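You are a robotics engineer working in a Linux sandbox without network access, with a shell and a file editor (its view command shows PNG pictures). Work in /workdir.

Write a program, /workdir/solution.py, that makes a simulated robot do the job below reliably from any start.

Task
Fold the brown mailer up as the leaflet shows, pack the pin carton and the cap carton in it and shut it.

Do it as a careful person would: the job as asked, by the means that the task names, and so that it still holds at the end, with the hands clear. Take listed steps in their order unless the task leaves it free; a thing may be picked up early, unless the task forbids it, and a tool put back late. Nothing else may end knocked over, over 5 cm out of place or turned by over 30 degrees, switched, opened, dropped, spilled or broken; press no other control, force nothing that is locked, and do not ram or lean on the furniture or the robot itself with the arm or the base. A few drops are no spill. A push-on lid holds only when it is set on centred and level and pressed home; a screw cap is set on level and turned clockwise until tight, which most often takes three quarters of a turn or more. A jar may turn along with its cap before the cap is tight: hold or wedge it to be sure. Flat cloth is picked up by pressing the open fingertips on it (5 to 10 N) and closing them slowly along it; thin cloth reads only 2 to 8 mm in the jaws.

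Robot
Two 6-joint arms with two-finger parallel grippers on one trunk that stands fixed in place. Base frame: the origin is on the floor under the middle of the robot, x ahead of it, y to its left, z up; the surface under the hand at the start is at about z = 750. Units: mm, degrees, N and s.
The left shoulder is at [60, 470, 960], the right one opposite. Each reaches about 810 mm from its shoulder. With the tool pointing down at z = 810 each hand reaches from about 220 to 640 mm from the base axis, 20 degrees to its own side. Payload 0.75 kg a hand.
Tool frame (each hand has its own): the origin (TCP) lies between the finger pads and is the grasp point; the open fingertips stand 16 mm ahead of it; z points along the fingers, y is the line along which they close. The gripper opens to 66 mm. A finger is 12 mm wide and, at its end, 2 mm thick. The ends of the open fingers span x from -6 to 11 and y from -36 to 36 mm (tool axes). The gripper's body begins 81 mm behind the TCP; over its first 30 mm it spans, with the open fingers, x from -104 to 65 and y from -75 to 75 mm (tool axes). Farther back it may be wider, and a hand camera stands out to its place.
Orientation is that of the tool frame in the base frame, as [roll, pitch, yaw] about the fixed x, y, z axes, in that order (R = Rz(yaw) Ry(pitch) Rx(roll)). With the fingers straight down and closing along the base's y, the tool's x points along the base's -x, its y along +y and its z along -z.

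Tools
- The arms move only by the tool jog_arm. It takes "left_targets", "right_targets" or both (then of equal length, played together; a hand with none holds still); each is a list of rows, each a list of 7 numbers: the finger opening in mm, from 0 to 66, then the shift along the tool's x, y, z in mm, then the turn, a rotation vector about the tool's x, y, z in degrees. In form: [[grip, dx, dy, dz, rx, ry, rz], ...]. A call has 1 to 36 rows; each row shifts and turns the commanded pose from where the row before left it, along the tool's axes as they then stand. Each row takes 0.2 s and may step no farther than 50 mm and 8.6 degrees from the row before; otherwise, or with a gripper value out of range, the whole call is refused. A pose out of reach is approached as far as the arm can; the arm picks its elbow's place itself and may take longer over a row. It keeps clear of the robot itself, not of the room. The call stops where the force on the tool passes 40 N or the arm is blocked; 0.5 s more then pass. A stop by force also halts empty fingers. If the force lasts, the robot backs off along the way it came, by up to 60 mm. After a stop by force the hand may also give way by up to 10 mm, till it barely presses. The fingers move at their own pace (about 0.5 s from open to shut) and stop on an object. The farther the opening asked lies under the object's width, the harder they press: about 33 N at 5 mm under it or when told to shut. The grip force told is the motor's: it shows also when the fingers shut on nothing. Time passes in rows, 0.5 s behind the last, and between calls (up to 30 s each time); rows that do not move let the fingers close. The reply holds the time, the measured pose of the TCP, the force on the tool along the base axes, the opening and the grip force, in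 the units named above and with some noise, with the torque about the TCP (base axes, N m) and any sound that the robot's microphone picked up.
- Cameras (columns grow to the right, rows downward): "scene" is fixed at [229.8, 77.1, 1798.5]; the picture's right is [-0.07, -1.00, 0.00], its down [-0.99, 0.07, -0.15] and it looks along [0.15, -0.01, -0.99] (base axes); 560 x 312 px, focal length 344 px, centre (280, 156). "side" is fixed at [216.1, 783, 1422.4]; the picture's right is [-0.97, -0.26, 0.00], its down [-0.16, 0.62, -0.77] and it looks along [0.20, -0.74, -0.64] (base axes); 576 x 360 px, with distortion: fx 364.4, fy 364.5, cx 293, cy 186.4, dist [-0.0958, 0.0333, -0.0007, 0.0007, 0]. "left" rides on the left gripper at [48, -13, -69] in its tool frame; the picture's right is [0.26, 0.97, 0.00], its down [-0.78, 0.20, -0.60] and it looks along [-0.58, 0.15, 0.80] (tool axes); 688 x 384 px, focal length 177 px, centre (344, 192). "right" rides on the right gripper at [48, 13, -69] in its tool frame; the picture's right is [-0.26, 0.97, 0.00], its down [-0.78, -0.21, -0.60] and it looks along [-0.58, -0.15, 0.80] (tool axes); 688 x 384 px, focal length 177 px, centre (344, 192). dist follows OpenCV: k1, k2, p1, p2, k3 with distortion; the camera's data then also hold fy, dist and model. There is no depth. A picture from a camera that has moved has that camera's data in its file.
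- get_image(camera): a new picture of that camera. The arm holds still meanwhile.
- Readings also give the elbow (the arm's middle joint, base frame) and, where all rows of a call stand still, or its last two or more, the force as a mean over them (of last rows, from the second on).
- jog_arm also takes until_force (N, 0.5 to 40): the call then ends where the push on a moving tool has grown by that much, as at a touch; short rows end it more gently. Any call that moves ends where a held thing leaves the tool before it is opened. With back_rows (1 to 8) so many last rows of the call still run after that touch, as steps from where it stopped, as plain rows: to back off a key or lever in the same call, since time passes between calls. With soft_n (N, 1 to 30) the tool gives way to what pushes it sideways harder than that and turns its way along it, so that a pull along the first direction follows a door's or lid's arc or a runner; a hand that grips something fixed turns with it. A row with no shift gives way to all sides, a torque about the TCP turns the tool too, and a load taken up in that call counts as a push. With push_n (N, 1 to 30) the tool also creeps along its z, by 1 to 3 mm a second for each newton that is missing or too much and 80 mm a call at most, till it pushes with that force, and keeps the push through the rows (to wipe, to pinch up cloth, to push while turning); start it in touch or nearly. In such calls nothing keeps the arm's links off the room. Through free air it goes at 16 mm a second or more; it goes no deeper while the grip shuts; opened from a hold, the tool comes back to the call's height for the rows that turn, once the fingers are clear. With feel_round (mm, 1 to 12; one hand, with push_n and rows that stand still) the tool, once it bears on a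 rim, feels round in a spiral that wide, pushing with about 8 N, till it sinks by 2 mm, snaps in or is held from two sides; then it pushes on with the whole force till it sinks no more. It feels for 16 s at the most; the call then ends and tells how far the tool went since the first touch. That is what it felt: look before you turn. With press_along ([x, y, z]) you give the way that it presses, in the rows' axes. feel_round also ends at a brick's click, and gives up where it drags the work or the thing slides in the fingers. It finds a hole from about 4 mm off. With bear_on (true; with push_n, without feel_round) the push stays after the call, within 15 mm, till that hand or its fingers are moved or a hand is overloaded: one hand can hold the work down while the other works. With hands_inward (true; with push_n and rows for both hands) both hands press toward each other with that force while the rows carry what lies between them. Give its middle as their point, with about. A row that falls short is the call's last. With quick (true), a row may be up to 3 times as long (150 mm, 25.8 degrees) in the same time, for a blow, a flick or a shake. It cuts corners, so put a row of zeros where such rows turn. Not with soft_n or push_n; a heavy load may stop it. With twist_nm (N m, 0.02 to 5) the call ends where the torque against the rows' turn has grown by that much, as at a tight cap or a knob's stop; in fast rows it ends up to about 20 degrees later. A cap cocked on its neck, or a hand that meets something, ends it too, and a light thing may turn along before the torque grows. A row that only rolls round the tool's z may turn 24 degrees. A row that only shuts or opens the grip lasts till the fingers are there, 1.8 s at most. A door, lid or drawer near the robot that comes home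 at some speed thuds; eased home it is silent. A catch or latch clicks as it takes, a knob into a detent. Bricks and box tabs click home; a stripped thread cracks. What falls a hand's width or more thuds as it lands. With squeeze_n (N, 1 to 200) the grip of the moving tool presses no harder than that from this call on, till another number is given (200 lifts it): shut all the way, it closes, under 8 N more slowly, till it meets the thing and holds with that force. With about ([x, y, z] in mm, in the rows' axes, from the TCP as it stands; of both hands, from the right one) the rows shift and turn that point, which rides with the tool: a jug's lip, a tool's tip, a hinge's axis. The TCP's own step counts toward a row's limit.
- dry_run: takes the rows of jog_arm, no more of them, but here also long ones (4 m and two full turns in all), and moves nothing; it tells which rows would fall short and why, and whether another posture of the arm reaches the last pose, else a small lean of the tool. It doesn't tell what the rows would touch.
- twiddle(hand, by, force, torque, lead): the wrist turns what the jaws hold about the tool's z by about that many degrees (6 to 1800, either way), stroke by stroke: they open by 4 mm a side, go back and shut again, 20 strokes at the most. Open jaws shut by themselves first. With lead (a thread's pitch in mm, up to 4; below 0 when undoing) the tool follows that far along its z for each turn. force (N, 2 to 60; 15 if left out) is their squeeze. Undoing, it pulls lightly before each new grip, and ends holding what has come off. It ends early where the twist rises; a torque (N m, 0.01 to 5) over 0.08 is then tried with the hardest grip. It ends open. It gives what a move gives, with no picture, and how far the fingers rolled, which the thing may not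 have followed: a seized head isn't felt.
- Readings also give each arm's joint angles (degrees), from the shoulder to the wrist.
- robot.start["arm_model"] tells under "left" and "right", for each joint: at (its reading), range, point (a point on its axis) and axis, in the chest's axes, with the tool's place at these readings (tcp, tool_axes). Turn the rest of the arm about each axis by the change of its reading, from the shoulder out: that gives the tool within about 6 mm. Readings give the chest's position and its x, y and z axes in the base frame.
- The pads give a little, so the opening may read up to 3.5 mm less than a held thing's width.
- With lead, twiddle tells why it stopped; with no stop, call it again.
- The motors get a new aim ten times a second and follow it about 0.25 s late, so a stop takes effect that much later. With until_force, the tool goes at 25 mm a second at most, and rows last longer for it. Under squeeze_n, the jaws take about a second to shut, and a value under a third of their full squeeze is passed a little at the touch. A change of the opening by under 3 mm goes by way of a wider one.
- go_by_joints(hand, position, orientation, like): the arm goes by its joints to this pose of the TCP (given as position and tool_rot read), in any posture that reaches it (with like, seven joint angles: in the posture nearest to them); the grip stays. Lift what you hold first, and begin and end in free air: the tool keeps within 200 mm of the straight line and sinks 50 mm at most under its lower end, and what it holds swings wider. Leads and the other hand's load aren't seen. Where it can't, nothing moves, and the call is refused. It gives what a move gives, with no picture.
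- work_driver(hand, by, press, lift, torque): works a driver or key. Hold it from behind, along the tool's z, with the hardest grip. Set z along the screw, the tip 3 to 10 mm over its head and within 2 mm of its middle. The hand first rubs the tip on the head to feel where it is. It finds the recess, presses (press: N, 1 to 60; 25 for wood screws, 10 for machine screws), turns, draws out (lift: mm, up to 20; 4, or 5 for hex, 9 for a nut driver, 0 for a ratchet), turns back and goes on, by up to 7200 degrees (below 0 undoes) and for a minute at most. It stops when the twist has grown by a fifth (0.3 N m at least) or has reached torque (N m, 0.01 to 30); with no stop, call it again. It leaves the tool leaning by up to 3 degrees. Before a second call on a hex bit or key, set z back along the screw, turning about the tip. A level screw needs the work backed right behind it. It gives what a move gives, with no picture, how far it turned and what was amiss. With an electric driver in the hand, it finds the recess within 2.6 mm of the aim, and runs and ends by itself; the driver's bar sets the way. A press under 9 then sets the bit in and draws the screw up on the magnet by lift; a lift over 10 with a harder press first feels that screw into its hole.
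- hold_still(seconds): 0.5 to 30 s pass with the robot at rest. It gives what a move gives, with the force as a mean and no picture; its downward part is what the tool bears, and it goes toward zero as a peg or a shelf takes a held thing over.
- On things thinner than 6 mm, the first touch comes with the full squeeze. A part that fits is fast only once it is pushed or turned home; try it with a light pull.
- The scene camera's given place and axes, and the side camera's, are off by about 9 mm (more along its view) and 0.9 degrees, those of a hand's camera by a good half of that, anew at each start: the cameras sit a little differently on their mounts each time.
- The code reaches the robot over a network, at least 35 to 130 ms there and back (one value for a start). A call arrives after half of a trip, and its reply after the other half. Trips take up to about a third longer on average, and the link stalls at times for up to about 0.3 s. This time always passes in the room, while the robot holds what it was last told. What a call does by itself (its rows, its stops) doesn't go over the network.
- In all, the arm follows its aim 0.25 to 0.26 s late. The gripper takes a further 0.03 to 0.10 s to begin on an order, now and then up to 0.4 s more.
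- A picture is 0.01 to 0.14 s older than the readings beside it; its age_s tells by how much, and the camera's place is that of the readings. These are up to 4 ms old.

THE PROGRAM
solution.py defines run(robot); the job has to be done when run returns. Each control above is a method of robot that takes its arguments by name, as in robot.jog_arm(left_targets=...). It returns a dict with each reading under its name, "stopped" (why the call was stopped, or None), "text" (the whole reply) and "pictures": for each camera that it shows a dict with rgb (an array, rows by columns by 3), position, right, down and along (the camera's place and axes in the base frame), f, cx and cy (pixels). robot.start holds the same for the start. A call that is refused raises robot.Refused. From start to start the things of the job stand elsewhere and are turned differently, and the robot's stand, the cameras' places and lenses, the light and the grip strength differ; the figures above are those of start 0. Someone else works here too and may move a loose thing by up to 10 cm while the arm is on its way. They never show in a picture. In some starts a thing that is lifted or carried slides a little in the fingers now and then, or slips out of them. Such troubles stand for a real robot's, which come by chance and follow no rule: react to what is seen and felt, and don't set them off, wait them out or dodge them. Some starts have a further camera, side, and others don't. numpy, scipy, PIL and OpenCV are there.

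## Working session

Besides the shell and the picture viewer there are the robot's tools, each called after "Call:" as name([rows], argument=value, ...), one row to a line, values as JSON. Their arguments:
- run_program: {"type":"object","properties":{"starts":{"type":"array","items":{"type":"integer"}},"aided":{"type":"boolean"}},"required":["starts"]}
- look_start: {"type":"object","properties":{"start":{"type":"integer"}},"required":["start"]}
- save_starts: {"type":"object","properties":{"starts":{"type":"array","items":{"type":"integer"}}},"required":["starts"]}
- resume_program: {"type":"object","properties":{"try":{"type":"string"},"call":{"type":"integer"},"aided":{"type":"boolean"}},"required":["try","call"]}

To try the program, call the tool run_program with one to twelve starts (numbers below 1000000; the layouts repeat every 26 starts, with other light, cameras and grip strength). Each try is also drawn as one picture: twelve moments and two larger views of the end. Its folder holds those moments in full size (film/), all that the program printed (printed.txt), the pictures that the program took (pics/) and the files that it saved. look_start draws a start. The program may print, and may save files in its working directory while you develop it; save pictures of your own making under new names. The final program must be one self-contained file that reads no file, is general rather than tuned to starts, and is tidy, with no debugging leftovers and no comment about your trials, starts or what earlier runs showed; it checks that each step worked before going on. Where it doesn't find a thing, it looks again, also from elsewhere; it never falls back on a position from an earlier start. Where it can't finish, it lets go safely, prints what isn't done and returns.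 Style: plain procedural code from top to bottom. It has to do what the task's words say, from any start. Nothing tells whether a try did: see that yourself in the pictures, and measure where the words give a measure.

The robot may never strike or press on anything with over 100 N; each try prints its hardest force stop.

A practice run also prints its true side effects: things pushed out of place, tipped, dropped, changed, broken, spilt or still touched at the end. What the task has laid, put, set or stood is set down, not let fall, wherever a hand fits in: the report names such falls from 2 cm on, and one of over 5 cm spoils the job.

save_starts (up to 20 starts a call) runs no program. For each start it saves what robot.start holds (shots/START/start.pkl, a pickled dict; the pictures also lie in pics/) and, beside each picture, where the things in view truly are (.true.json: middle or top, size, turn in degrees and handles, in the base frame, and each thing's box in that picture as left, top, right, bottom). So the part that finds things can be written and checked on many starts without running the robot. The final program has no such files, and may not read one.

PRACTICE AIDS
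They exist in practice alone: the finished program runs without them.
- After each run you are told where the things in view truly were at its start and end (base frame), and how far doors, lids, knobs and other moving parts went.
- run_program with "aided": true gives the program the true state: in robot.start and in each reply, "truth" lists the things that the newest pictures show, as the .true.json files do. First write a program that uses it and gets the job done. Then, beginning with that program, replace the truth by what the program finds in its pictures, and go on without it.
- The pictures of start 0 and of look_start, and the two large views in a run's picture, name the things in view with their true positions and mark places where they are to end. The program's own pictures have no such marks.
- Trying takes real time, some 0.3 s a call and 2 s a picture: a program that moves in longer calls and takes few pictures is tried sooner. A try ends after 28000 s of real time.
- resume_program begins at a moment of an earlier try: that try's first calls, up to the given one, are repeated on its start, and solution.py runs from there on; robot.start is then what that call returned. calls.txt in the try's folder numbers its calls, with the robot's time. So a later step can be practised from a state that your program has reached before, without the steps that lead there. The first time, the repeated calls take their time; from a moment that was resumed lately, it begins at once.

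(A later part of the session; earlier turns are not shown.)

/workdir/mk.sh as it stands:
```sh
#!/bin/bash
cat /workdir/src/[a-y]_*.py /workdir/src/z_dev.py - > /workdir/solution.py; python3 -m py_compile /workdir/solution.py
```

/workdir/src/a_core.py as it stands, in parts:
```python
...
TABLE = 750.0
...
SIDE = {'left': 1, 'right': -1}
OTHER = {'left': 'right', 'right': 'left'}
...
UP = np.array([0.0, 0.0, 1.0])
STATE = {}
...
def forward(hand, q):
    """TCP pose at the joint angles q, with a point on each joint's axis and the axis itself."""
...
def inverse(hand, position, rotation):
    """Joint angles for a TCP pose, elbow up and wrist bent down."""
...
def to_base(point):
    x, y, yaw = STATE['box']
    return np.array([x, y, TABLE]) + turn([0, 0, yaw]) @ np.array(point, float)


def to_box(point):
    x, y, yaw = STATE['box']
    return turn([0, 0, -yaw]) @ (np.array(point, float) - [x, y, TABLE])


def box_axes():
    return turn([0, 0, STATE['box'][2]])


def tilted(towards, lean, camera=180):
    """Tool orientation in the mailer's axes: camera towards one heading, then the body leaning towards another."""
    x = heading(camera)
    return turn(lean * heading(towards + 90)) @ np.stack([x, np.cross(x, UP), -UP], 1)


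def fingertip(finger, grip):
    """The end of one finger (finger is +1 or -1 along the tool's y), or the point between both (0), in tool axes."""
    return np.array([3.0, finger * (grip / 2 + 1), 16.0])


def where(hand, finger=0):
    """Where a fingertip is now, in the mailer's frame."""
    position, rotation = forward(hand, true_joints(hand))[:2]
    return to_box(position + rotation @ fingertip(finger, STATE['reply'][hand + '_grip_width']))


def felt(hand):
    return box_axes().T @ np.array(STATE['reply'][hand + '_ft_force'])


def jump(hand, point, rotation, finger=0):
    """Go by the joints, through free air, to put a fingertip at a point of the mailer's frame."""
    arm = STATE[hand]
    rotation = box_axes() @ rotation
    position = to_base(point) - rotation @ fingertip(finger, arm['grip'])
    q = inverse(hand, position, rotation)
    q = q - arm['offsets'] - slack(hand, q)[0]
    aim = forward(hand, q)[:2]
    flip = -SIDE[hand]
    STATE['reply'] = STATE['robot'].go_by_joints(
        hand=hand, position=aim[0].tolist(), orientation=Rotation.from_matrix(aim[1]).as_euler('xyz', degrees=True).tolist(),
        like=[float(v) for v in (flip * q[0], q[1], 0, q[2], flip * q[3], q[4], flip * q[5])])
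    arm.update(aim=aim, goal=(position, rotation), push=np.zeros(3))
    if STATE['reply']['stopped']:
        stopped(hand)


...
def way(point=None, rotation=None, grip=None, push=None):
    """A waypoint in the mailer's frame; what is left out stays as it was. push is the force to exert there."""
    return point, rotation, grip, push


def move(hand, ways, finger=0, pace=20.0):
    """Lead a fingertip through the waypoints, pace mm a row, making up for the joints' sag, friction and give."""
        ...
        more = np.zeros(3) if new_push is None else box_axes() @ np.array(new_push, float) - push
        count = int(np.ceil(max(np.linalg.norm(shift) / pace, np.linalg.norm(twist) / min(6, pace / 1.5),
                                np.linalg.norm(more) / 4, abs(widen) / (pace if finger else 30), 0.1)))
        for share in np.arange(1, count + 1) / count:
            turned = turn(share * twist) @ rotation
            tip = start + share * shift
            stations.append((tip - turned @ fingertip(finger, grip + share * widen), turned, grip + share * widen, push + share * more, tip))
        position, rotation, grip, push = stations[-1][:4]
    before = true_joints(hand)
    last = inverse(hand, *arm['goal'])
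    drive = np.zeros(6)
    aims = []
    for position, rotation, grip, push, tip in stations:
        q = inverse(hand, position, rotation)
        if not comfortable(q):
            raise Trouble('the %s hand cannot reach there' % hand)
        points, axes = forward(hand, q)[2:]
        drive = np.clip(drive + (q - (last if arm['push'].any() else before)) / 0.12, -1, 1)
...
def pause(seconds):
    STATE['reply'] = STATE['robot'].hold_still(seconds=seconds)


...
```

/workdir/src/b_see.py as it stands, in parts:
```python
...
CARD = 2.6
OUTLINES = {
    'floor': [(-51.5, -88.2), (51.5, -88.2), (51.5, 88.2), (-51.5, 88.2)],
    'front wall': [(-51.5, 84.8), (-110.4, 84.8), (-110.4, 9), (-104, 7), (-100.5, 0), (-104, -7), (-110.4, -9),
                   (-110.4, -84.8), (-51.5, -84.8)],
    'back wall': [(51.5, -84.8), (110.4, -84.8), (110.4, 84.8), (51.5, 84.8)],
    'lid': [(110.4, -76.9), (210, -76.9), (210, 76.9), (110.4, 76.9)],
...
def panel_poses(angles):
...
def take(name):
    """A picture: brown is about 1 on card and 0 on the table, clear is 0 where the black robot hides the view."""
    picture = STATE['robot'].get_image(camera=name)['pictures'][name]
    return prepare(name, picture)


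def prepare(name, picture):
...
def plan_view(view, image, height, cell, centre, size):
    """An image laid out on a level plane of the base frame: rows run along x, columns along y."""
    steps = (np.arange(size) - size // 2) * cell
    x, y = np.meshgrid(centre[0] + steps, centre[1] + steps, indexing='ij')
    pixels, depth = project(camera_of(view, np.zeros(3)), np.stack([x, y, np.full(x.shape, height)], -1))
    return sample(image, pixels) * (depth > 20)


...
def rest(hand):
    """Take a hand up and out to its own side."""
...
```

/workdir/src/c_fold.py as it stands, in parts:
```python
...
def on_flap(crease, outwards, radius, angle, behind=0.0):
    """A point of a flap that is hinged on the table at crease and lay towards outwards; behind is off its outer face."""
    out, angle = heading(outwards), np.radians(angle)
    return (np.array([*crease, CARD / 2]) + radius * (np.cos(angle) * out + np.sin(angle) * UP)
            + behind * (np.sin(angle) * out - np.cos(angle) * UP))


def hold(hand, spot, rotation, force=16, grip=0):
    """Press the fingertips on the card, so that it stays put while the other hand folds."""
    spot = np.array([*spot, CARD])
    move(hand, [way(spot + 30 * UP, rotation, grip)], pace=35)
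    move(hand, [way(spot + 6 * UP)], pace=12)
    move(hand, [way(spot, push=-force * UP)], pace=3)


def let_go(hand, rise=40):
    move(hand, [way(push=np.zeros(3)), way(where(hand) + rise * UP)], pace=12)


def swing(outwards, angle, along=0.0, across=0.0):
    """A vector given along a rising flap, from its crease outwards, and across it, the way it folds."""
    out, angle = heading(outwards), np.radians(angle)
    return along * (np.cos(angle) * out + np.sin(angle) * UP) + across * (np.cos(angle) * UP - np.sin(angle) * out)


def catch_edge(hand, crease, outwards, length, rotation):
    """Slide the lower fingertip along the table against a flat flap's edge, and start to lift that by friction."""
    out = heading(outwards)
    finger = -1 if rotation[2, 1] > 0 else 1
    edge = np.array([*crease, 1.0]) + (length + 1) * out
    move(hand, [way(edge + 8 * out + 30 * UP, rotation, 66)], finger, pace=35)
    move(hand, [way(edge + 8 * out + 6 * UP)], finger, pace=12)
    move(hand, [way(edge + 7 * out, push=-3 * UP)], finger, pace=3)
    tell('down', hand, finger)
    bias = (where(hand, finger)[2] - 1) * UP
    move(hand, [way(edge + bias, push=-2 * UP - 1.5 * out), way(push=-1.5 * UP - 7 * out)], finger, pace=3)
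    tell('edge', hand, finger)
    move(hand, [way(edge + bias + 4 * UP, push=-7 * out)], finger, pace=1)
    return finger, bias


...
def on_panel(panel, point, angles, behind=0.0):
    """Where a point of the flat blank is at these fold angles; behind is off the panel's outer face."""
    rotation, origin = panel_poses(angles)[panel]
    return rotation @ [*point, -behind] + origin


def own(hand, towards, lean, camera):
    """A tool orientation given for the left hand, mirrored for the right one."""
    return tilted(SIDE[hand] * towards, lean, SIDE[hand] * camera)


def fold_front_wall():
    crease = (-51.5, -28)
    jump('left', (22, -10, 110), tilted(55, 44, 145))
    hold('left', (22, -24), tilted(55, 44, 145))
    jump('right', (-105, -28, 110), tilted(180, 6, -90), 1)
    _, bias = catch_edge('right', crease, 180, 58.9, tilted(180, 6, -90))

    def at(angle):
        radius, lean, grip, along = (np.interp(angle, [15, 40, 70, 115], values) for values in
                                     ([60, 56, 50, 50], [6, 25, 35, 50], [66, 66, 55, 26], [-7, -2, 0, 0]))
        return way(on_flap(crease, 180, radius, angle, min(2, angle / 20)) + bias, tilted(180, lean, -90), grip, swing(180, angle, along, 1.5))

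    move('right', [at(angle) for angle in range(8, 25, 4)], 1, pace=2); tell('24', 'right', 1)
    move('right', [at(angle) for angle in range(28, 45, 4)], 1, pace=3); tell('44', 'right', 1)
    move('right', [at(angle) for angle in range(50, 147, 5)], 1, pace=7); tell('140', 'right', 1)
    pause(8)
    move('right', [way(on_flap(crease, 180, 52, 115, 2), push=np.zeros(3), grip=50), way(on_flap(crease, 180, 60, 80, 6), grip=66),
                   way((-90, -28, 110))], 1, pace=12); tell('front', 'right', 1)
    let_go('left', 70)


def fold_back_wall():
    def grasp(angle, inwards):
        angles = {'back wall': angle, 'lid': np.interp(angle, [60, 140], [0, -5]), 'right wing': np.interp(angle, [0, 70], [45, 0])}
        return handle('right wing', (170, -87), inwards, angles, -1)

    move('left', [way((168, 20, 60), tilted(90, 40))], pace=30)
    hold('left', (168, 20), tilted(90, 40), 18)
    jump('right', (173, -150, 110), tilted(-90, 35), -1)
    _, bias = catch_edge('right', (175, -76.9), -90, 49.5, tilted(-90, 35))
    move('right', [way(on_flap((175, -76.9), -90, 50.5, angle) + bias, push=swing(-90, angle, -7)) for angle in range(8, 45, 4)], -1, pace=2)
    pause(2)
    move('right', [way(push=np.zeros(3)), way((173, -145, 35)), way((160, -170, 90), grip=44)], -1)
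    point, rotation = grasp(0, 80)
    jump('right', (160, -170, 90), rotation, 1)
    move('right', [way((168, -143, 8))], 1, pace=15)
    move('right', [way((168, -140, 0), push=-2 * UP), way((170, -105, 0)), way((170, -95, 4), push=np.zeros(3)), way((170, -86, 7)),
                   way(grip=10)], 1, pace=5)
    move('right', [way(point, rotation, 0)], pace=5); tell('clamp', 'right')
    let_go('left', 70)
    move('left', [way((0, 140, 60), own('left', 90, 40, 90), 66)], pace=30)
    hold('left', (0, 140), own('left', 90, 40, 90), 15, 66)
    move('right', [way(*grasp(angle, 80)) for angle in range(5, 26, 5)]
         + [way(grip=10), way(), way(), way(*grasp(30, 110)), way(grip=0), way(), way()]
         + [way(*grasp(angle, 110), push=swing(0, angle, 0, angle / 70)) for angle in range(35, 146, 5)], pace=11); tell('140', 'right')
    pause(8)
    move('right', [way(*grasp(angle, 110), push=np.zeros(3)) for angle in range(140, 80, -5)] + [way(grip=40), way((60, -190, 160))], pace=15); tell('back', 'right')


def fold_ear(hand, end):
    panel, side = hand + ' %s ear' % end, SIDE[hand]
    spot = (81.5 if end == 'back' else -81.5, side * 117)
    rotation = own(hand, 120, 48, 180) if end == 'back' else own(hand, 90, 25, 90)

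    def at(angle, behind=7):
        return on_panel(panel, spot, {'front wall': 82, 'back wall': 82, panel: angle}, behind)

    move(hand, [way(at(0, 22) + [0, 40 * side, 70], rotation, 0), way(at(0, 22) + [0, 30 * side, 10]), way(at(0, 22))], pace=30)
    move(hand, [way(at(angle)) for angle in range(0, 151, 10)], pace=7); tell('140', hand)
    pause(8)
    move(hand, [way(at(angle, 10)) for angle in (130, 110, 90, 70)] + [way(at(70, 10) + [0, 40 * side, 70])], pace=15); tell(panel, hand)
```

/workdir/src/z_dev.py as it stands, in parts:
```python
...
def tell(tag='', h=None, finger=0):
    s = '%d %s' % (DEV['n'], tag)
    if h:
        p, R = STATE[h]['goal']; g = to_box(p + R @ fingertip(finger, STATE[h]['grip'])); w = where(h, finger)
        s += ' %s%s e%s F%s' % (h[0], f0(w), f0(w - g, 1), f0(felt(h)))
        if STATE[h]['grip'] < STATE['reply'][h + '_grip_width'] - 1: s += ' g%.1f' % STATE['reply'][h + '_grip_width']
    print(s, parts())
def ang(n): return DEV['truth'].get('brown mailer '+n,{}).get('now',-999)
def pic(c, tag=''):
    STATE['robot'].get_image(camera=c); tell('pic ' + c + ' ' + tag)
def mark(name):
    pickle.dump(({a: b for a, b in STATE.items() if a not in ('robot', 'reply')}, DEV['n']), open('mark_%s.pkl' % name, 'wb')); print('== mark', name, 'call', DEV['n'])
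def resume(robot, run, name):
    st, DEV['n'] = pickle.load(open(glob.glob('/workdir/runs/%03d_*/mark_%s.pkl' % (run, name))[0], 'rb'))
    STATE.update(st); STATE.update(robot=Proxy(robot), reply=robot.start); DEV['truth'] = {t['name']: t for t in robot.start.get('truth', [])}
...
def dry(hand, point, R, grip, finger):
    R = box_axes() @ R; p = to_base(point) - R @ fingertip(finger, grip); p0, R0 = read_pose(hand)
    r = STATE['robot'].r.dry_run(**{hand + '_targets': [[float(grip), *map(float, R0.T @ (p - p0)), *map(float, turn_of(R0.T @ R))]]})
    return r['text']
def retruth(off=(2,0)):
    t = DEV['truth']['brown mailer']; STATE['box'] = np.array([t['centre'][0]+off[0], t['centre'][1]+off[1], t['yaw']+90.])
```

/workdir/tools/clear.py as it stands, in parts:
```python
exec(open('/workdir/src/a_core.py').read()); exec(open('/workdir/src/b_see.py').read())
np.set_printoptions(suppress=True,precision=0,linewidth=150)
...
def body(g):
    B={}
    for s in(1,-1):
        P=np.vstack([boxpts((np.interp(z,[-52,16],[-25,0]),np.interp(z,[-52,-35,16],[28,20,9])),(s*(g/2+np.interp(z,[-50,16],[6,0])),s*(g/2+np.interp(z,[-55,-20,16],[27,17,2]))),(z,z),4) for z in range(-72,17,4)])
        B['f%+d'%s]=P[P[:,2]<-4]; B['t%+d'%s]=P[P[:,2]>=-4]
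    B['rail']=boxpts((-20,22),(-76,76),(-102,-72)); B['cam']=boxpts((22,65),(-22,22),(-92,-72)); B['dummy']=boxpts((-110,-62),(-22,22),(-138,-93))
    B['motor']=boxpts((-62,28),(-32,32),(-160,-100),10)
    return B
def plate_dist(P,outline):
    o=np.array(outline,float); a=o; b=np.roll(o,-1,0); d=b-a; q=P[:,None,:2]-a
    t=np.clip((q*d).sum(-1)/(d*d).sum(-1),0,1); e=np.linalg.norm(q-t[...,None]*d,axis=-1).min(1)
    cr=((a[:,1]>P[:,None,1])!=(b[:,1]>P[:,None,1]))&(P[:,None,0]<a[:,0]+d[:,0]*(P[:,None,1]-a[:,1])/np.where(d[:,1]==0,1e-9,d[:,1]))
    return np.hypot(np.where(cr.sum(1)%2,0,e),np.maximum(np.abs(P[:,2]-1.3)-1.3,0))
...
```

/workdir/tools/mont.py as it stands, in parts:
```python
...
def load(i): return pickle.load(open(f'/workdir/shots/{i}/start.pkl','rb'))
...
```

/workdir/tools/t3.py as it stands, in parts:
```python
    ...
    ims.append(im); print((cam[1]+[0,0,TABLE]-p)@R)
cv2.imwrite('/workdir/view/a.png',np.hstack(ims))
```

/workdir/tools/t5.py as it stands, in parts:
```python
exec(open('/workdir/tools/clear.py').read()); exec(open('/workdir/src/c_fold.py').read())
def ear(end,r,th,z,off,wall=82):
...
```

Call:
resume_program(try="017_start5", call=23, aided=true)

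```text
start 5: the program ran to its end; ended at 75 s after 33 calls; force stops 0; side effects: sample mailer is still touched; picture: runs/029_start5/film.png
truly, at the start (base frame, mm): brown mailer middle [347.0, 13.0, 751.0], turned -97.0 degrees; pin carton middle [307.0, 330.0, 758.0], turned -135.0 degrees; brown mailer inside top [351.0, 13.0, 753.0], turned -97.0 degrees; cap carton middle [402.0, -326.0, 759.0], turned 80.0 degrees; brown mailer right inner wall middle [324.0, -168.0, 751.0], turned to -0.0 degrees (shut 90.0, open 0.0); brown mailer right wall top middle [328.0, -136.0, 751.0], turned to -0.0 degrees (shut 90.0, open 0.0); brown mailer left outer wall middle [363.0, 130.0, 751.0], turned to -0.0 degrees (shut 90.0, open 0.0); brown mailer right back ear middle [412.0, -103.0, 751.0], turned to 0.0 degrees (shut 90.0, open 0.0); brown mailer left front ear middle [282.0, 130.0, 751.0], turned to -0.0 degrees (shut 90.0, open 0.0); brown mailer right outer wall middle [332.0, -104.0, 751.0], turned to -0.0 degrees (shut 90.0, open 0.0); brown mailer left wall top middle [367.0, 163.0, 751.0], turned to -0.0 degrees (shut 90.0, open 0.0); brown mailer left inner wall middle [371.0, 195.0, 751.0], turned to -0.0 degrees (shut 90.0, open 0.0); brown mailer left back ear middle [440.0, 110.0, 751.0], turned to 0.0 degrees (shut 90.0, open 0.0); brown mailer right lid wing middle [494.0, -105.0, 751.0], turned to 0.0 degrees (shut 90.0, open 0.0); brown mailer front wall middle [267.0, 24.0, 751.0], turned to 0.0 degrees (shut 90.0, open 0.0); brown mailer right front ear middle [255.0, -83.0, 751.0], turned to -0.0 degrees (shut 90.0, open 0.0)
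truly, at the end (base frame, mm): brown mailer middle [348.0, 14.0, 751.0], turned -97.0 degrees; pin carton middle [307.0, 330.0, 758.0], turned -135.0 degrees; brown mailer inside top [352.0, 13.0, 753.0], turned -97.0 degrees; cap carton middle [402.0, -326.0, 759.0], turned 80.0 degrees; brown mailer back wall middle [428.0, 3.0, 751.0], turned to 0.0 degrees (shut 90.0, open 0.0); brown mailer front wall middle [268.0, 24.0, 751.0], turned to 0.0 degrees (shut 90.0, open 0.0); brown mailer right front ear middle [255.0, -83.0, 752.0], turned to 0.0 degrees (shut 90.0, open 0.0); brown mailer right back ear middle [413.0, -103.0, 752.0], turned to 0.0 degrees (shut 90.0, open 0.0); brown mailer right outer wall middle [333.0, -103.0, 752.0], turned to 0.0 degrees (shut 90.0, open 0.0); brown mailer lid middle [507.0, -7.0, 752.0], turned to -0.0 degrees (shut 90.0, open 0.0); brown mailer left back ear middle [440.0, 110.0, 752.0], turned to 0.0 degrees (shut 90.0, open 0.0); brown mailer right wall top middle [328.0, -136.0, 752.0], turned to -0.0 degrees (shut 90.0, open 0.0); brown mailer left outer wall middle [363.0, 131.0, 751.0], turned to 0.0 degrees (shut 90.0, open 0.0); brown mailer left front ear middle [283.0, 131.0, 752.0], turned to 0.0 degrees (shut 90.0, open 0.0); brown mailer right lid wing middle [494.0, -105.0, 752.0], turned to 0.0 degrees (shut 90.0, open 0.0); brown mailer right inner wall middle [324.0, -168.0, 752.0], turned to -0.0 degrees (shut 90.0, open 0.0)
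truly, parts that move: brown mailer right inner wall turns from 90 (shut) to 0 (open) degrees: -0 at the start, -0 to -0 on the way, -0 at the end; brown mailer right wall top turns from 90 (shut) to 0 (open) degrees: -0 at the start, -0 to -0 on the way, -0 at the end; brown mailer left outer wall turns from 90 (shut) to 0 (open) degrees: -0 at the start, -0 to -0 on the way, 0 at the end; brown mailer right back ear turns from 90 (shut) to 0 (open) degrees: 0 at the start, 0 to 0 on the way, 0 at the end; brown mailer left front ear turns from 90 (shut) to 0 (open) degrees: -0 at the start, -0 to -0 on the way, 0 at the end; brown mailer right outer wall turns from 90 (shut) to 0 (open) degrees: -0 at the start, -0 to -0 on the way, 0 at the end; brown mailer left wall top turns from 90 (shut) to 0 (open) degrees: -0 at the start, -0 to -0 on the way, -0 at the end; brown mailer left inner wall turns from 90 (shut) to 0 (open) degrees: -0 at the start, -0 to -0 on the way, -0 at the end
30 pic right  [-3 0 1 y0] 
== mark f0 call 30
33 down r(-117 -28 0) e(-0.5 -0.2 -0.8) F(-0 -0 0) [-2 0 1 y0] 
35 edge r(-111 -29 -0) e(-0.1 -1.2 -0.4) F(-8 -1 -0) [-2 0 1 y0] 
36 pic right  [-2 0 1 y0] 
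37 z2 f=0.1 r(-111 -29 -0) e(0.0 -1.2 -2.4) F(-6 2 -0) [-3 1 1 y0] 
38 z4 f=1.8 r(-111 -29 2) e(0.2 -1.1 -2.5) F(-7 4 -1) [-3 1 1 y0] f=2
39 z6 f=3.4 r(-111 -29 4) e(0.3 -1.2 -2.7) F(-7 3 -2) [-3 1 1 y0] f=3
40 z9 f=6.1 r(-111 -29 6) e(0.7 -1.1 -2.9) F(-8 2 -1) [-3 1 1 y0] f=6
41 z13 f=9.2 r(-111 -29 10) e(0.9 -1.2 -3.6) F(-7 3 -2) [-3 1 1 y0] f=9
42 pic right  [-3 1 1 y0] f=9
44 end [-3 1 1 y0] 
47 down r(-118 -28 4) e(-1.3 -0.4 2.9) F(-2 -5 3) [-3 1 1 y0] 
49 edge r(-59 -40 7) e(52.2 -12.0 3.3) F(-0 -3 0) [-3 1 1 y0] 
50 pic right  [-3 1 1 y0] 
51 z2 f=0.0 r(-59 -40 8) e(52.0 -11.7 2.3) F(0 1 0) [-3 1 1 y0] 
52 z4 f=0.0 r(-60 -40 10) e(51.8 -11.6 2.1) F(0 1 -1) [-3 1 1 y0] 
53 z6 f=0.0 r(-60 -38 13) e(51.9 -10.2 3.6) F(0 3 0) [-3 1 1 y0] 
54 pic right  [-3 1 1 y0] 
56 end [-3 1 1 y0]
```

```bash
cd /workdir; ./mk.sh <<'E'
def trial(robot):
    resume(robot,17,'cal')
    rest('right'); rest('left')
    STATE['box']=np.array([0.,0,0])
    jump('right',(300,-30,120),tilted(180,10,-90),1)
    for l,az,c,g,f in((0,180,-90,66,1),(6,180,-90,66,1),(12,180,-90,66,1),(30,180,-90,66,1),(21,-107,-90,66,1),(30,-101,-90,66,1),(6,180,-120,66,1),(6,180,-60,66,1),(0,180,180,0,0),(20,-90,180,0,0)):
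      o=[]
      for y,z in((-28,0),(-28,12),(-28,40),(-75,12)):
        lo,hi=130,290
        for k in range(5):
            m=(lo+hi)/2
            if 'every row' in dry('right',(m,y,z),tilted(az,l,c),g,f): hi=m
            else: lo=m
        o.append(hi)
      print(l,az,c,o)
E
```

```text
(no output)
```

Call:
resume_program(try="017_start5", call=23)

```text
start 5: the program ran to its end; ended at 60 s after 203 calls; force stops 0; side effects: none; picture: runs/030_start5/film.png
truly, at the start (base frame, mm): brown mailer middle [347.0, 13.0, 751.0], turned -97.0 degrees; pin carton middle [307.0, 330.0, 758.0], turned -135.0 degrees; brown mailer inside top [351.0, 13.0, 753.0], turned -97.0 degrees; cap carton middle [402.0, -326.0, 759.0], turned 80.0 degrees; brown mailer right inner wall middle [324.0, -168.0, 751.0], turned to -0.0 degrees (shut 90.0, open 0.0); brown mailer right wall top middle [328.0, -136.0, 751.0], turned to -0.0 degrees (shut 90.0, open 0.0); brown mailer left outer wall middle [363.0, 130.0, 751.0], turned to -0.0 degrees (shut 90.0, open 0.0); brown mailer right back ear middle [412.0, -103.0, 751.0], turned to 0.0 degrees (shut 90.0, open 0.0); brown mailer left front ear middle [282.0, 130.0, 751.0], turned to -0.0 degrees (shut 90.0, open 0.0); brown mailer right outer wall middle [332.0, -104.0, 751.0], turned to -0.0 degrees (shut 90.0, open 0.0); brown mailer left wall top middle [367.0, 163.0, 751.0], turned to -0.0 degrees (shut 90.0, open 0.0); brown mailer left inner wall middle [371.0, 195.0, 751.0], turned to -0.0 degrees (shut 90.0, open 0.0); brown mailer left back ear middle [440.0, 110.0, 751.0], turned to 0.0 degrees (shut 90.0, open 0.0); brown mailer right lid wing middle [494.0, -105.0, 751.0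], turned to 0.0 degrees (shut 90.0, open 0.0); brown mailer front wall middle [267.0, 24.0, 751.0], turned to 0.0 degrees (shut 90.0, open 0.0); brown mailer right front ear middle [255.0, -83.0, 751.0], turned to -0.0 degrees (shut 90.0, open 0.0)
truly, at the end (base frame, mm): brown mailer middle [347.0, 13.0, 751.0], turned -97.0 degrees; pin carton middle [307.0, 330.0, 758.0], turned -135.0 degrees; brown mailer inside top [351.0, 13.0, 753.0], turned -97.0 degrees; cap carton middle [402.0, -326.0, 759.0], turned 80.0 degrees; brown mailer front wall middle [267.0, 24.0, 751.0], turned to 0.0 degrees (shut 90.0, open 0.0); brown mailer right outer wall middle [332.0, -104.0, 751.0], turned to -0.0 degrees (shut 90.0, open 0.0); brown mailer right front ear middle [255.0, -83.0, 751.0], turned to -0.0 degrees (shut 90.0, open 0.0); brown mailer back wall middle [428.0, 3.0, 751.0], turned to -0.0 degrees (shut 90.0, open 0.0); brown mailer right wall top middle [328.0, -136.0, 751.0], turned to -0.0 degrees (shut 90.0, open 0.0); brown mailer right back ear middle [412.0, -103.0, 751.0], turned to 0.0 degrees (shut 90.0, open 0.0); brown mailer right inner wall middle [324.0, -168.0, 751.0], turned to -0.0 degrees (shut 90.0, open 0.0); brown mailer left outer wall middle [363.0, 130.0, 751.0], turned to -0.0 degrees (shut 90.0, open 0.0); brown mailer left front ear middle [282.0, 130.0, 751.0], turned to -0.0 degrees (shut 90.0, open 0.0); brown mailer left back ear middle [440.0, 110.0, 751.0], turned to 0.0 degrees (shut 90.0, open 0.0); brown mailer lid middle [507.0, -7.0, 751.0], turned to -0.0 degrees (shut 90.0, open 0.0); brown mailer right lid wing middle [494.0, -105.0, 751.0], turned to 0.0 degrees (shut 90.0, open 0.0)
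truly, parts that move: brown mailer right inner wall turns from 90 (shut) to 0 (open) degrees: -0 at the start, -0 to -0 on the way, -0 at the end; brown mailer right wall top turns from 90 (shut) to 0 (open) degrees: -0 at the start, -0 to -0 on the way, -0 at the end; brown mailer left outer wall turns from 90 (shut) to 0 (open) degrees: -0 at the start, -0 to -0 on the way, -0 at the end; brown mailer right back ear turns from 90 (shut) to 0 (open) degrees: 0 at the start, 0 to 0 on the way, 0 at the end; brown mailer left front ear turns from 90 (shut) to 0 (open) degrees: -0 at the start, -0 to -0 on the way, -0 at the end; brown mailer right outer wall turns from 90 (shut) to 0 (open) degrees: -0 at the start, -0 to -0 on the way, -0 at the end; brown mailer left wall top turns from 90 (shut) to 0 (open) degrees: -0 at the start, -0 to -0 on the way, -0 at the end; brown mailer left inner wall turns from 90 (shut) to 0 (open) degrees: -0 at the start, -0 to -0 on the way, -0 at the end
0 180 -90 [200.0, 200.0, 190.0, 200.0]
6 180 -90 [210.0, 205.0, 195.0, 205.0]
12 180 -90 [215.0, 215.0, 200.0, 215.0]
30 180 -90 [265.0, 255.0, 220.0, 255.0]
21 -107 -90 [225.0, 210.0, 200.0, 205.0]
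30 -101 -90 [225.0, 210.0, 200.0, 210.0]
6 180 -120 [215.0, 215.0, 200.0, 215.0]
6 180 -60 [220.0, 215.0, 200.0, 215.0]
0 180 180 [200.0, 200.0, 185.0, 200.0]
20 -90 180 [200.0, 195.0, 195.0, 195.0]
```

```bash
cd /workdir; cat > tools/t6.py <<'E'
import pickle,json
exec(open('/workdir/src/a_core.py').read()); exec(open('/workdir/src/b_see.py').read())
rows=[]
for k in range(26):
    T={t['name']:t for t in json.load(open(f'shots/{k}/pics/000_scene.true.json'))['things']}
    m=T['brown mailer']; rows.append((m['centre'][0],k,m['centre'][1],m['yaw']+90,T.get('pin carton',{}).get('centre',[0,0])[:2],T.get('cap carton',{}).get('centre',[0,0])[:2]))
rows.sort(); ims=[]
for r in rows: print(*[np.round(x).astype(int) for x in r],end=' | ')
for r in rows[:8]:
    s=pickle.load(open(f'shots/{r[1]}/start.pkl','rb')); v=prepare('scene',s['pictures']['scene'])
    im=np.stack([plan_view(v,s['pictures']['scene']['rgb'][...,c].astype(np.float32),0,2.5,(430,0),321) for c in(2,1,0)],-1).astype(np.uint8)[::-1,::-1].copy()
    for x in(200,600,650): y=int(160-(x-430)/2.5); cv2.line(im,(0,y),(320,y),(0,0,255),1)
    for y in(-73,73): cv2.line(im,(int(160+y/2.5),60),(int(160+y/2.5),100),(255,0,0),1)
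    cv2.putText(im,'%d x%d'%(r[1],r[0]),(3,300),0,0.6,(0,255,255),2); ims.append(im[30:310])
cv2.imwrite('view/a.png',np.vstack([np.hstack(ims[:4]),np.hstack(ims[4:])]))
E
python3 tools/t6.py
```

```text
300 11 -83 24 [385 143] [ 295 -326] | 306 1 10 -35 [358 284] [ 309 -301] | 307 4 38 -20 [419 330] [ 497 -163] | 309 6 -25 -13 [427 301] [ 285 -317] | 317 15 61 6 [315 365] [ 522 -155] | 321 7 -55 -34 [410 285] [ 319 -334] | 326 12 -7 20 [315 318] [ 348 -275] | 346 24 37 -26 [424 312] [ 383 -277] | 347 5 13 -7 [307 330] [ 402 -326] | 347 13 -62 7 [370 231] [ 527 -260] | 347 25 -86 34 [380 179] [ 339 -471] | 351 16 62 15 [439 362] [ 479 -260] | 355 9 -44 13 [342 241] [ 569 -387] | 359 3 -51 -4 [306 294] [ 465 -283] | 360 19 138 -7 [527 322] [ 332 -237] | 361 10 147 -26 [364 397] [ 528 -188] | 370 22 -129 -19 [535 178] [ 441 -466] | 371 23 30 4 [373 336] [ 301 -339] | 373 20 -95 -10 [306 253] [ 452 -442] | 378 18 11 29 [554 363] [ 473 -344] | 386 0 25 29 [337 367] [ 389 -240] | 386 17 21 -34 [605 187] [ 337 -223] | 390 2 0 -24 [494 417] [ 373 -272] | 395 8 -1 1 [552 268] [ 401 -291] | 397 14 -9 -29 [347 316] [ 417 -237] | 406 21 -31 -25 [399 241] [ 419 -391] | 
```

View /workdir/view/a.png

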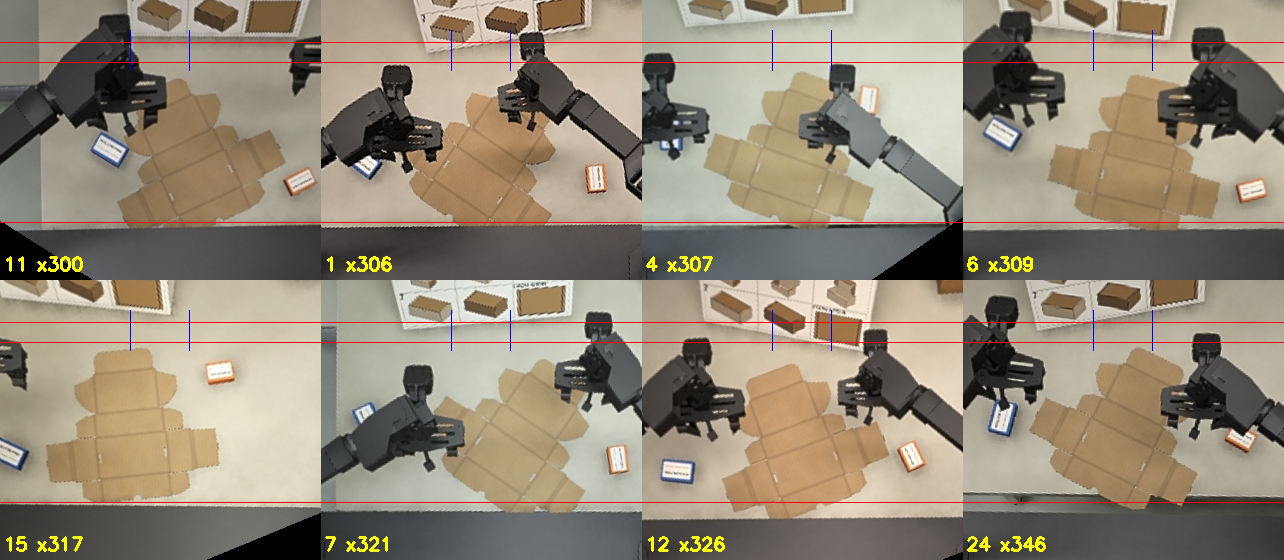

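```bash
cd /workdir
python3 - <<'E'
s=open('src/c_fold.py').read()
s=s.replace("def catch_edge(hand, crease, outwards, length, rotation):","def catch_edge(hand, crease, outwards, length, rotation, force):").replace("way(push=-1.5 * UP - 7 * out)","way(push=-1.5 * UP - force * out)").replace("push=-7 * out)], finger, pace=1)","push=-force * out)], finger, pace=1)").replace("49.5, tilted(-90, 35))","49.5, tilted(-90, 35), 7)")
a=s.index("def fold_front_wall"); b=s.index("def fold_back_wall")
s=s[:a]+'''def slide(hand, box):
    """Drag the mailer to another place with the fingertips that press on it."""
    point, rotation = where(hand), box_axes().T @ STATE[hand]['goal'][1]
    push = box_axes().T @ STATE[hand]['push']
    move(hand, [way(push=-5 * UP)])
    before = to_base(point)
    STATE['box'] = np.array(box, float)
    point[2] = CARD
    for _ in range(3):
        off = point - (where(hand) if _ else to_box(before))
        off[2] = 0
        tell('slide', hand)
        if np.linalg.norm(off) < 3:
            break
        move(hand, [way(point, rotation, push=-5 * UP + (2 + _) * off / np.linalg.norm(off))], pace=6)
    move(hand, [way(push=-5 * UP), way(push=push)]); tell('slid', hand)


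def fold_front_wall():
    crease = (-51.5, 62)
    jump('right', (-105, 50, 120), tilted(180, 6, -90), 1)
    move('left', [way(push=(-2, 0, -15))])
    _, bias = catch_edge('right', crease, 180, 58.9, tilted(180, 6, -90), 4)

    def at(angle):
        radius, lean, grip, along = (np.interp(angle, [20, 45, 70, 115], values) for values in
                                     ([60, 56, 50, 50], [6, 20, 35, 50], [66, 66, 55, 26], [-4, -2, 0, 0]))
        return way(on_flap(crease, 180, radius, angle, min(2, angle / 20)) + bias, tilted(180, lean, -90), grip, swing(180, angle, along, 1.5))

    move('right', [at(angle) for angle in range(8, 25, 4)], 1, pace=2); tell('24', 'right', 1)
    move('right', [at(angle) for angle in range(28, 45, 4)], 1, pace=3); tell('44', 'right', 1)
    move('right', [at(angle) for angle in range(50, 147, 5)], 1, pace=7); tell('140', 'right', 1)
    pause(8)
    move('right', [way(on_flap(crease, 180, 52, 115, 2), push=np.zeros(3), grip=50), way(on_flap(crease, 180, 60, 80, 6), grip=66),
                   way((-90, 40, 110))], 1, pace=12); tell('front', 'right', 1)
    move('left', [way(push=-15 * UP)])


'''+s[b:]
s=s.replace("move('left', [way((168, 20, 60), tilted(90, 40))], pace=30)","jump('left', (150, 60, 110), tilted(90, 40))").replace("(0, 140, 60)","(0, 142, 60)").replace("(0, 140)","(0, 142)")
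open('src/c_fold.py','w').write(s)
E
./mk.sh <<'E'
def trial(robot):
    resume(robot,17,'cal')
    rest('right')
    fold_back_wall(); pic('side'); mark('back')
    slide('left',(375,0,0)); pic('side'); retruth(); tell('true')
    fold_front_wall(); pic('side'); mark('front')
    if ang('front wall')<60: return
    move('right',[way((-40,-150,130))],pace=30); fold_ear('right','front'); fold_ear('right','back');  pic('side'); mark('rears')
E
```

```text
(no output)
```

Call:
resume_program(try="017_start5", call=23, aided=true)

```text
start 5: the program ran to its end; ended at 154 s after 47 calls; force stops 0; side effects: sample mailer left inner is still touched; picture: runs/031_start5/film.png
truly, at the start (base frame, mm): brown mailer middle [347.0, 13.0, 751.0], turned -97.0 degrees; pin carton middle [307.0, 330.0, 758.0], turned -135.0 degrees; brown mailer inside top [351.0, 13.0, 753.0], turned -97.0 degrees; cap carton middle [402.0, -326.0, 759.0], turned 80.0 degrees; brown mailer right inner wall middle [324.0, -168.0, 751.0], turned to -0.0 degrees (shut 90.0, open 0.0); brown mailer right wall top middle [328.0, -136.0, 751.0], turned to -0.0 degrees (shut 90.0, open 0.0); brown mailer left outer wall middle [363.0, 130.0, 751.0], turned to -0.0 degrees (shut 90.0, open 0.0); brown mailer right back ear middle [412.0, -103.0, 751.0], turned to 0.0 degrees (shut 90.0, open 0.0); brown mailer left front ear middle [282.0, 130.0, 751.0], turned to -0.0 degrees (shut 90.0, open 0.0); brown mailer right outer wall middle [332.0, -104.0, 751.0], turned to -0.0 degrees (shut 90.0, open 0.0); brown mailer left wall top middle [367.0, 163.0, 751.0], turned to -0.0 degrees (shut 90.0, open 0.0); brown mailer left inner wall middle [371.0, 195.0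, 751.0], turned to -0.0 degrees (shut 90.0, open 0.0); brown mailer left back ear middle [440.0, 110.0, 751.0], turned to 0.0 degrees (shut 90.0, open 0.0); brown mailer right lid wing middle [494.0, -105.0, 751.0], turned to 0.0 degrees (shut 90.0, open 0.0); brown mailer front wall middle [267.0, 24.0, 751.0], turned to 0.0 degrees (shut 90.0, open 0.0); brown mailer right front ear middle [255.0, -83.0, 751.0], turned to -0.0 degrees (shut 90.0, open 0.0)
truly, at the end (base frame, mm): brown mailer middle [412.0, 9.0, 752.0], turned -77.0 degrees; pin carton middle [307.0, 330.0, 758.0], turned -135.0 degrees; brown mailer inside top [416.0, 10.0, 754.0], turned -77.0 degrees; cap carton middle [402.0, -326.0, 759.0], turned 80.0 degrees; brown mailer left wall top middle [379.0, 157.0, 751.0], turned to 0.4 degrees (shut 90.0, open 0.0); brown mailer left inner wall middle [372.0, 188.0, 751.0], turned to 1.3 degrees (shut 90.0, open 0.0); brown mailer left outer wall middle [386.0, 125.0, 752.0], turned to -2.0 degrees (shut 90.0, open 0.0); brown mailer left back ear middle [444.0, 126.0, 781.0], turned to -1.3 degrees (shut 90.0, open 0.0); brown mailer left front ear middle [311.0, 97.0, 754.0], turned to 1.0 degrees (shut 90.0, open 0.0); brown mailer left lid wing middle [445.0, 117.0, 861.0], turned to 0.2 degrees (shut 90.0, open 0.0); brown mailer back wall middle [467.0, 22.0, 782.0], turned to 80.8 degrees (shut 90.0, open 0.0); brown mailer front wall middle [334.0, -8.0, 753.0], turned to 0.8 degrees (shut 90.0, open 0.0); brown mailer tuck flap middle [451.0, 17.0, 933.0], turned to 17.6 degrees (shut 90.0, open 0.0); brown mailer lid middle [467.0, 21.0, 860.0], turned to 15.4 degrees (shut 90.0, open 0.0); brown mailer right front ear middle [359.0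, -113.0, 752.0], turned to 0.5 degrees (shut 90.0, open 0.0); brown mailer right lid wing middle [480.0, -75.0, 859.0], turned to 21.7 degrees (shut 90.0, open 0.0)
truly, parts that move: brown mailer right inner wall turns from 90 (shut) to 0 (open) degrees: -0 at the start, -1 to -0 on the way, -0.1 at the end; brown mailer right wall top turns from 90 (shut) to 0 (open) degrees: -0 at the start, -1.2 to -0 on the way, -0.1 at the end; brown mailer left outer wall turns from 90 (shut) to 0 (open) degrees: -0 at the start, -2 to 4 on the way, -2 at the end; brown mailer right back ear turns from 90 (shut) to 0 (open) degrees: 0 at the start, -4.9 to 0.1 on the way, -1 at the end; brown mailer left front ear turns from 90 (shut) to 0 (open) degrees: -0 at the start, -0 to 3.9 on the way, 1 at the end; brown mailer right outer wall turns from 90 (shut) to 0 (open) degrees: -0 at the start, -1.6 to 0.8 on the way, 0.7 at the end; brown mailer left wall top turns from 90 (shut) to 0 (open) degrees: -0 at the start, -0.2 to 2.2 on the way, 0.4 at the end; brown mailer left inner wall turns from 90 (shut) to 0 (open) degrees: -0 at the start, -0 to 1.3 on the way, 1.3 at the end
32 down r(174 -138 -2) e(-0.7 -3.7 -2.7) F(-2 -1 2) [-3 0 2 y0] 
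33 edge r(176 -127 -1) e(0.6 0.7 0.5) F(3 -12 1) [-3 2 2 y0] 
41 clamp r(173 -86 10) e(2.7 -1.6 1.2) F(1 1 -2) g1.7 [-3 3 2 y0] Rlidw=45
48 140 r(-35 -94 74) e(7.6 -6.9 0.8) F(2 -10 7) g1.9 [-6 2 4 y-1 t2] Lbe=-5 Lfe=2 Lout=2 Ltop=2 Rbe=-4 Rlidw=2 Rout=-2 Rtop=-1
50 back r(59 -191 160) e(-0.7 -0.6 0.1) F(1 0 -1) [-5 3 2 y-1] Lbe=-1 Lfe=1 Ltop=2 Rbe=-1 Rlidw=9 b=80
51 pic side  [-5 3 2 y-1] Lbe=-1 Lfe=1 Ltop=2 Rbe=-1 Rlidw=9 b=80
== mark back call 51
52 slide l(-7 154 8) e(-0.0 0.3 5.7) F(-3 3 14) [-28 15 2 y-8] Lbe=-1 Lfe=1 Ltop=2 Rbe=-1 Rlidw=9 b=80
53 slide l(3 143 8) e(3.3 0.5 5.8) F(-3 6 13) [-14 0 2 y-6] Lbe=-1 Lfe=1 Rlidw=9 b=76
54 slide l(2 143 8) e(2.9 0.4 5.8) F(3 2 11) [-14 0 2 y-6] Lbe=-1 Lfe=1 Rlidw=9 b=76
55 slid l(3 143 8) e(3.2 0.3 5.8) F(1 -1 23) [-14 0 2 y-6] Lbe=-1 Lfe=1 Ltop=1 Rlidw=9 b=76
56 pic side  [-14 0 2 y-6] Lbe=-1 Lfe=1 Ltop=1 Rlidw=9 b=76
56 true [-2 0 2 y0] Lbe=-1 Lfe=1 Ltop=1 Rlidw=9 b=76
61 down r(-119 61 0) e(-1.0 -1.2 -0.6) F(1 0 3) [47 14 2 y18] Lbe=-1 Lfe=1 Lin=1 b=81 lid=16 tuck=18
62 edge r(-82 54 0) e(29.7 -8.1 -0.3) F(-0 6 4) [49 15 2 y19] Lbe=-1 Lfe=1 Lin=1 Lout=-1 b=81 lid=15 tuck=18
64 24 r(-68 51 23) e(38.0 -10.5 -0.6) F(1 2 -1) [49 15 2 y19] Lbe=-1 Lin=1 Lout=-2 b=81 lid=15 tuck=18
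65 44 r(-70 56 39) e(23.3 -5.9 0.4) F(1 2 0) [49 15 2 y19] Lbe=-1 Lin=1 Lout=-2 Rlidw=22 b=81 lid=15 tuck=18
66 140 r(-8 59 27) e(3.3 -3.5 -4.3) F(0 -1 -0) [49 15 2 y19] Lbe=-1 Lin=1 Lout=-2 b=81 lid=15 tuck=18
68 front r(-90 39 109) e(-0.2 -0.6 -0.9) F(1 -2 -0) [48 14 2 y19] Lbe=-1 Lin=1 Lout=-2 Rlidw=22 b=81 lid=15 tuck=18
70 pic side  [48 14 2 y19] Lbe=-1 Lin=1 Lout=-2 Rlidw=22 b=81 lid=15 tuck=18
== mark front call 70
```

```bash
cd /workdir; python3 - <<'E'
s=open('src/a_core.py').read()
s=s.replace("    before = true_joints(hand)\n","    DEVHOOK(hand, stations, finger)\n    before = true_joints(hand)\n")
s=s.replace("    q = q - arm['offsets'] - slack","    DEVHOOK(hand, q, None)\n    q = q - arm['offsets'] - slack")
open('src/a_core.py','w').write(s)
open('src/z_dev.py','a').write("def DEVHOOK(*a): pass\n")
E
cat > tools/mock.py <<'E'
import sys,glob,traceback
from scipy.spatial import cKDTree
exec(open('/workdir/tools/clear.py').read())
for f in sorted(glob.glob('/workdir/src/[c-y]_*.py')): exec(compile(open(f).read(),f,'exec'))
class Fake:
    Refused=RuntimeError
    def rep(s): return dict(stopped=None,text='',**{h+'_grip_width':max(1.8,STATE[h]['grip']) for h in SIDE},**{h+'_ft_force':[0,0,0] for h in SIDE})
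    def __getattr__(s,k): return lambda **kw: s.rep()
def true_joints(h): return inverse(h,*STATE[h]['goal'])
def tell(*a): pass
pic=mark=tell
BOD={}
def pts(hand,p,R,g):
    g=int(round(g/4)*4)
    if g not in BOD: BOD[g]={k:v[::2] for k,v in body(g).items()}
    B={k:v@R.T+p for k,v in BOD[g].items()}
    P=forward(hand,inverse(hand,p,R))[2]; ball=np.vstack([np.eye(3),-np.eye(3)])*35
    B['arm']=(np.linspace(P[3],P[2],8)[:,None]+ball).reshape(-1,3)
    return {k:(v-[*STATE['box'][:2],TABLE])@box_axes() for k,v in B.items()}
LIM=8; SKIP=set()
def DEVHOOK(hand,st,finger):
    arm=STATE[hand]; kind='move'
    if finger is None:
        kind='JUMP'; q0=true_joints(hand); S=[(*forward(hand,q0+(st-q0)*t)[:2],arm['grip']) for t in np.linspace(0,1,14)]
    else: S=[s[:3] for s in st][::max(1,len(st)//14)]+[st[-1][:3]]
    o=OTHER[hand]; T=cKDTree(np.vstack(list(pts(o,*STATE[o]['goal'],STATE[o]['grip']).values())))
    poses=panel_poses(STATE['angles']); hit={}; qs=[]
    for i,(p,R,g) in enumerate(S):
        qs.append(inverse(hand,p,R))
        for k,P in pts(hand,p,R,g).items():
            def note(n,d,lim):
                key=(k[0] if k[0] in 'tf' else k)+'/'+n
                if d<lim and d<hit.get(key,(99,))[0]: hit[key]=(d,i)
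            if k[0] not in'tf' or kind=='JUMP': note('table',P[:,2].min(),LIM)
            W=P@box_axes().T+[*STATE['box'][:2],0]; note('robot',np.hypot(np.maximum(W[:,0]-160,0),np.maximum(W[:,2]-75,0)).min(),15)
            note('OTHER',T.query(P)[0].min(),25)
            for n,ol in OUTLINES.items():
                if poses[n][0][2,2]>.999 and abs(poses[n][1][2])<1 or n in SKIP: continue
                note(n.replace('left ','L').replace('right ','R'),plate_dist((P-poses[n][1])@poses[n][0],ol).min(),LIM if kind=='move' else 25)
    qs=np.array(qs); w=[]
    if qs[:,2].min()<35: w.append('q3=%d'%qs[:,2].min())
    if abs(qs[:,3]).max()>158: w.append('q5=%d'%abs(qs[:,3]).max())
    if qs[:,4].min()<16 or qs[:,4].max()>112: w.append('q6=%d..%d'%(qs[:,4].min(),qs[:,4].max()))
    if abs(qs[:,5]).max()>158: w.append('q7=%d'%abs(qs[:,5]).max())
    fr=[f for f in traceback.extract_stack() if '/src/' in f.filename]
    if hit or w: print('>'.join('%s:%d'%(f.name,f.lineno) for f in fr[-2:]),hand[0],kind,*w,'; '.join('%s %d@%d'%(k,*v) for k,v in hit.items()))
def setup(box,angles={},**hands):
    STATE.clear(); STATE.update(robot=Fake(),box=np.zeros(3),angles=dict(angles))
    for h in SIDE:
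        R=tilted(0,0); g=(to_base((330,330*SIDE[h],200))-R@fingertip(0,0),R)
        STATE[h]=dict(offsets=np.zeros(6),aim=g,goal=g,grip=66.,push=np.zeros(3))
    STATE['box']=np.array(box,float)
    for h,(p,R,g) in hands.items():
        R=box_axes()@R; G=(to_base(p)-R@fingertip(0,g),R); STATE[h].update(aim=G,goal=G,grip=g)
    STATE['reply']=STATE['robot'].rep()
exec(sys.stdin.read())
E
python3 - <<'E'
s=open('/workdir/src/c_fold.py').read()
s=s.replace("""way((60, -190, 160))], pace=15); tell('back', 'right')""","""way((60, -190, 160))], pace=15); tell('back', 'right')
    STATE['angles'].update({'back wall': 82, 'right wing': 12})
    rest('right')""")
s=s.replace("""    move('left', [way(push=-15 * UP)])""","""    STATE['angles']['front wall'] = 82
    move('left', [way(push=-15 * UP)])""")
s=s.replace("""    jump('right', (-105, 50, 120), tilted(180, 6, -90), 1)""","""    jump('right', (-110, -150, 130), tilted(180, 6, -90), 1)
    move('right', [way((-112, 62, 70))], 1, pace=40)""")
s=s.replace("""    move(hand, [way(at(angle)) for angle in range(0, 151, 10)], pace=7); tell('140', hand)
""","""    move(hand, [way(at(angle)) for angle in range(0, 151, 10)], pace=7); tell('140', hand)
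    STATE['angles'][panel] = 86
""")
open('/workdir/src/c_fold.py','w').write(s)
E
python3 tools/mock.py <<'E'
for x in(320,356):
    print(x); setup((x,0,0)); fold_back_wall()
slide('left',(375,0,0)); fold_front_wall(); move('right',[way((-90,-150,130))],pace=30); fold_ear('right','front'); fold_ear('right','back')
E
```

```text
320
356
fold_back_wall:117 r JUMP q7=161 
fold_back_wall:118 r move q7=159 
fold_back_wall:119 r move q7=161 
fold_ear:143 r move f/Rfront ear 5@1; t/Rfront ear 0@2; rail/Rwing 3@13
fold_ear:146 r move f/Rfront ear 0@0; t/Rfront ear 0@0; rail/Rwing 2@1
fold_ear:142 r move t/Rback ear 1@19; f/Rback ear 0@19
fold_ear:143 r move f/Rback ear 1@0; t/Rback ear 0@0
fold_ear:146 r move f/Rback ear 0@0; t/Rback ear 0@0
```

```bash
cd /workdir; python3 - <<'E'
s=open('/workdir/src/c_fold.py').read()
a=s.index("def fold_ear")
s=s[:a]+'''def fold_ear(hand, end):
    panel, side = hand + ' %s ear' % end, SIDE[hand]
    spot = (81.5 if end == 'back' else -81.5, side * 117)

    def at(angle, behind=7, shift=(0, 0, 0)):
        rotation = own(hand, np.interp(angle, [0, 100], [100, 122]), 48, 180) if end == 'back' else own(hand, 90, 40, 90)
        return way(on_panel(panel, spot, {**STATE['angles'], panel: angle}, behind) + np.array(shift) * [1, side, 1], rotation, 0)

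    move(hand, [at(0, 28, (0, 60, 70)), at(0, 28, (0, 35, 15)), at(0, 28)], pace=30)
    move(hand, [at(angle) for angle in range(0, 151, 10)], pace=7); tell('140', hand)
    STATE['angles'][panel] = 86
    pause(8)
    move(hand, [at(angle, 10) for angle in (130, 110, 90, 70)] + [at(70, 14, (0, 70, 70))], pace=15); tell(panel, hand)
'''
s=s.replace("    move(hand, [way(push=-5 * UP)])\n    before","    before").replace("push=-5 * UP + (2 + _) * off","push=-12 * UP + (4 + _) * off").replace("[way(push=-5 * UP), way(push=push)]","[way(push=push)]")
open('/workdir/src/c_fold.py','w').write(s)
E
python3 tools/mock.py <<'E'
setup((375,0,0),A(f=82,b=82,Rw=12),left=((0,142,3),own('left',90,40,90),66),right=((-90,-150,130),tilted(180,40,-90),66))
fold_ear('right','front'); fold_ear('right','back')
move('right',[way((0,-142,70),own('right',90,40,90),66)],pace=30); hold('right',(0,-142),own('right',90,40,90),15,66)
let_go('left',70); fold_ear('left','front'); fold_ear('left','back')
E
./mk.sh <<'E'
def trial(robot):
    resume(robot,31,'back'); STATE['angles'].update({'back wall': 82, 'right wing': 12}); rest('right'); pic('scene')
    slide('left',(375,0,0)); pic('scene'); retruth(); tell('true')
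    fold_front_wall(); pic('scene'); mark('front')
    if ang('front wall')<60: return
    retruth()
    move('right',[way((-90,-150,130))],pace=30); fold_ear('right','front'); fold_ear('right','back');  pic('scene'); mark('rears')
    move('right',[way((0,-142,70),own('right',90,40,90),66)],pace=30); hold('right',(0,-142),own('right',90,40,90),15,66)
    let_go('left',70); pic('scene'); retruth(); fold_ear('left','front'); fold_ear('left','back'); pic('scene'); pic('side'); mark('ears')
E
```

```text
fold_ear:142 r move f/Rfront ear 5@2; t/Rfront ear 0@3; rail/Rwing 3@14
fold_ear:145 r move f/Rfront ear 0@0; t/Rfront ear 0@0; rail/Rwing 3@1
fold_ear:142 r move f/Rback ear 4@1; t/Rback ear 0@2
fold_ear:145 r move f/Rback ear 1@0; t/Rback ear 0@0
fold_ear:142 l move f/Lfront ear 5@2; t/Lfront ear 0@3
fold_ear:145 l move f/Lfront ear 0@0; t/Lfront ear 0@0
fold_ear:142 l move f/Lback ear 4@1; t/Lback ear 0@2
fold_ear:145 l move f/Lback ear 1@0; t/Lback ear 0@0
```

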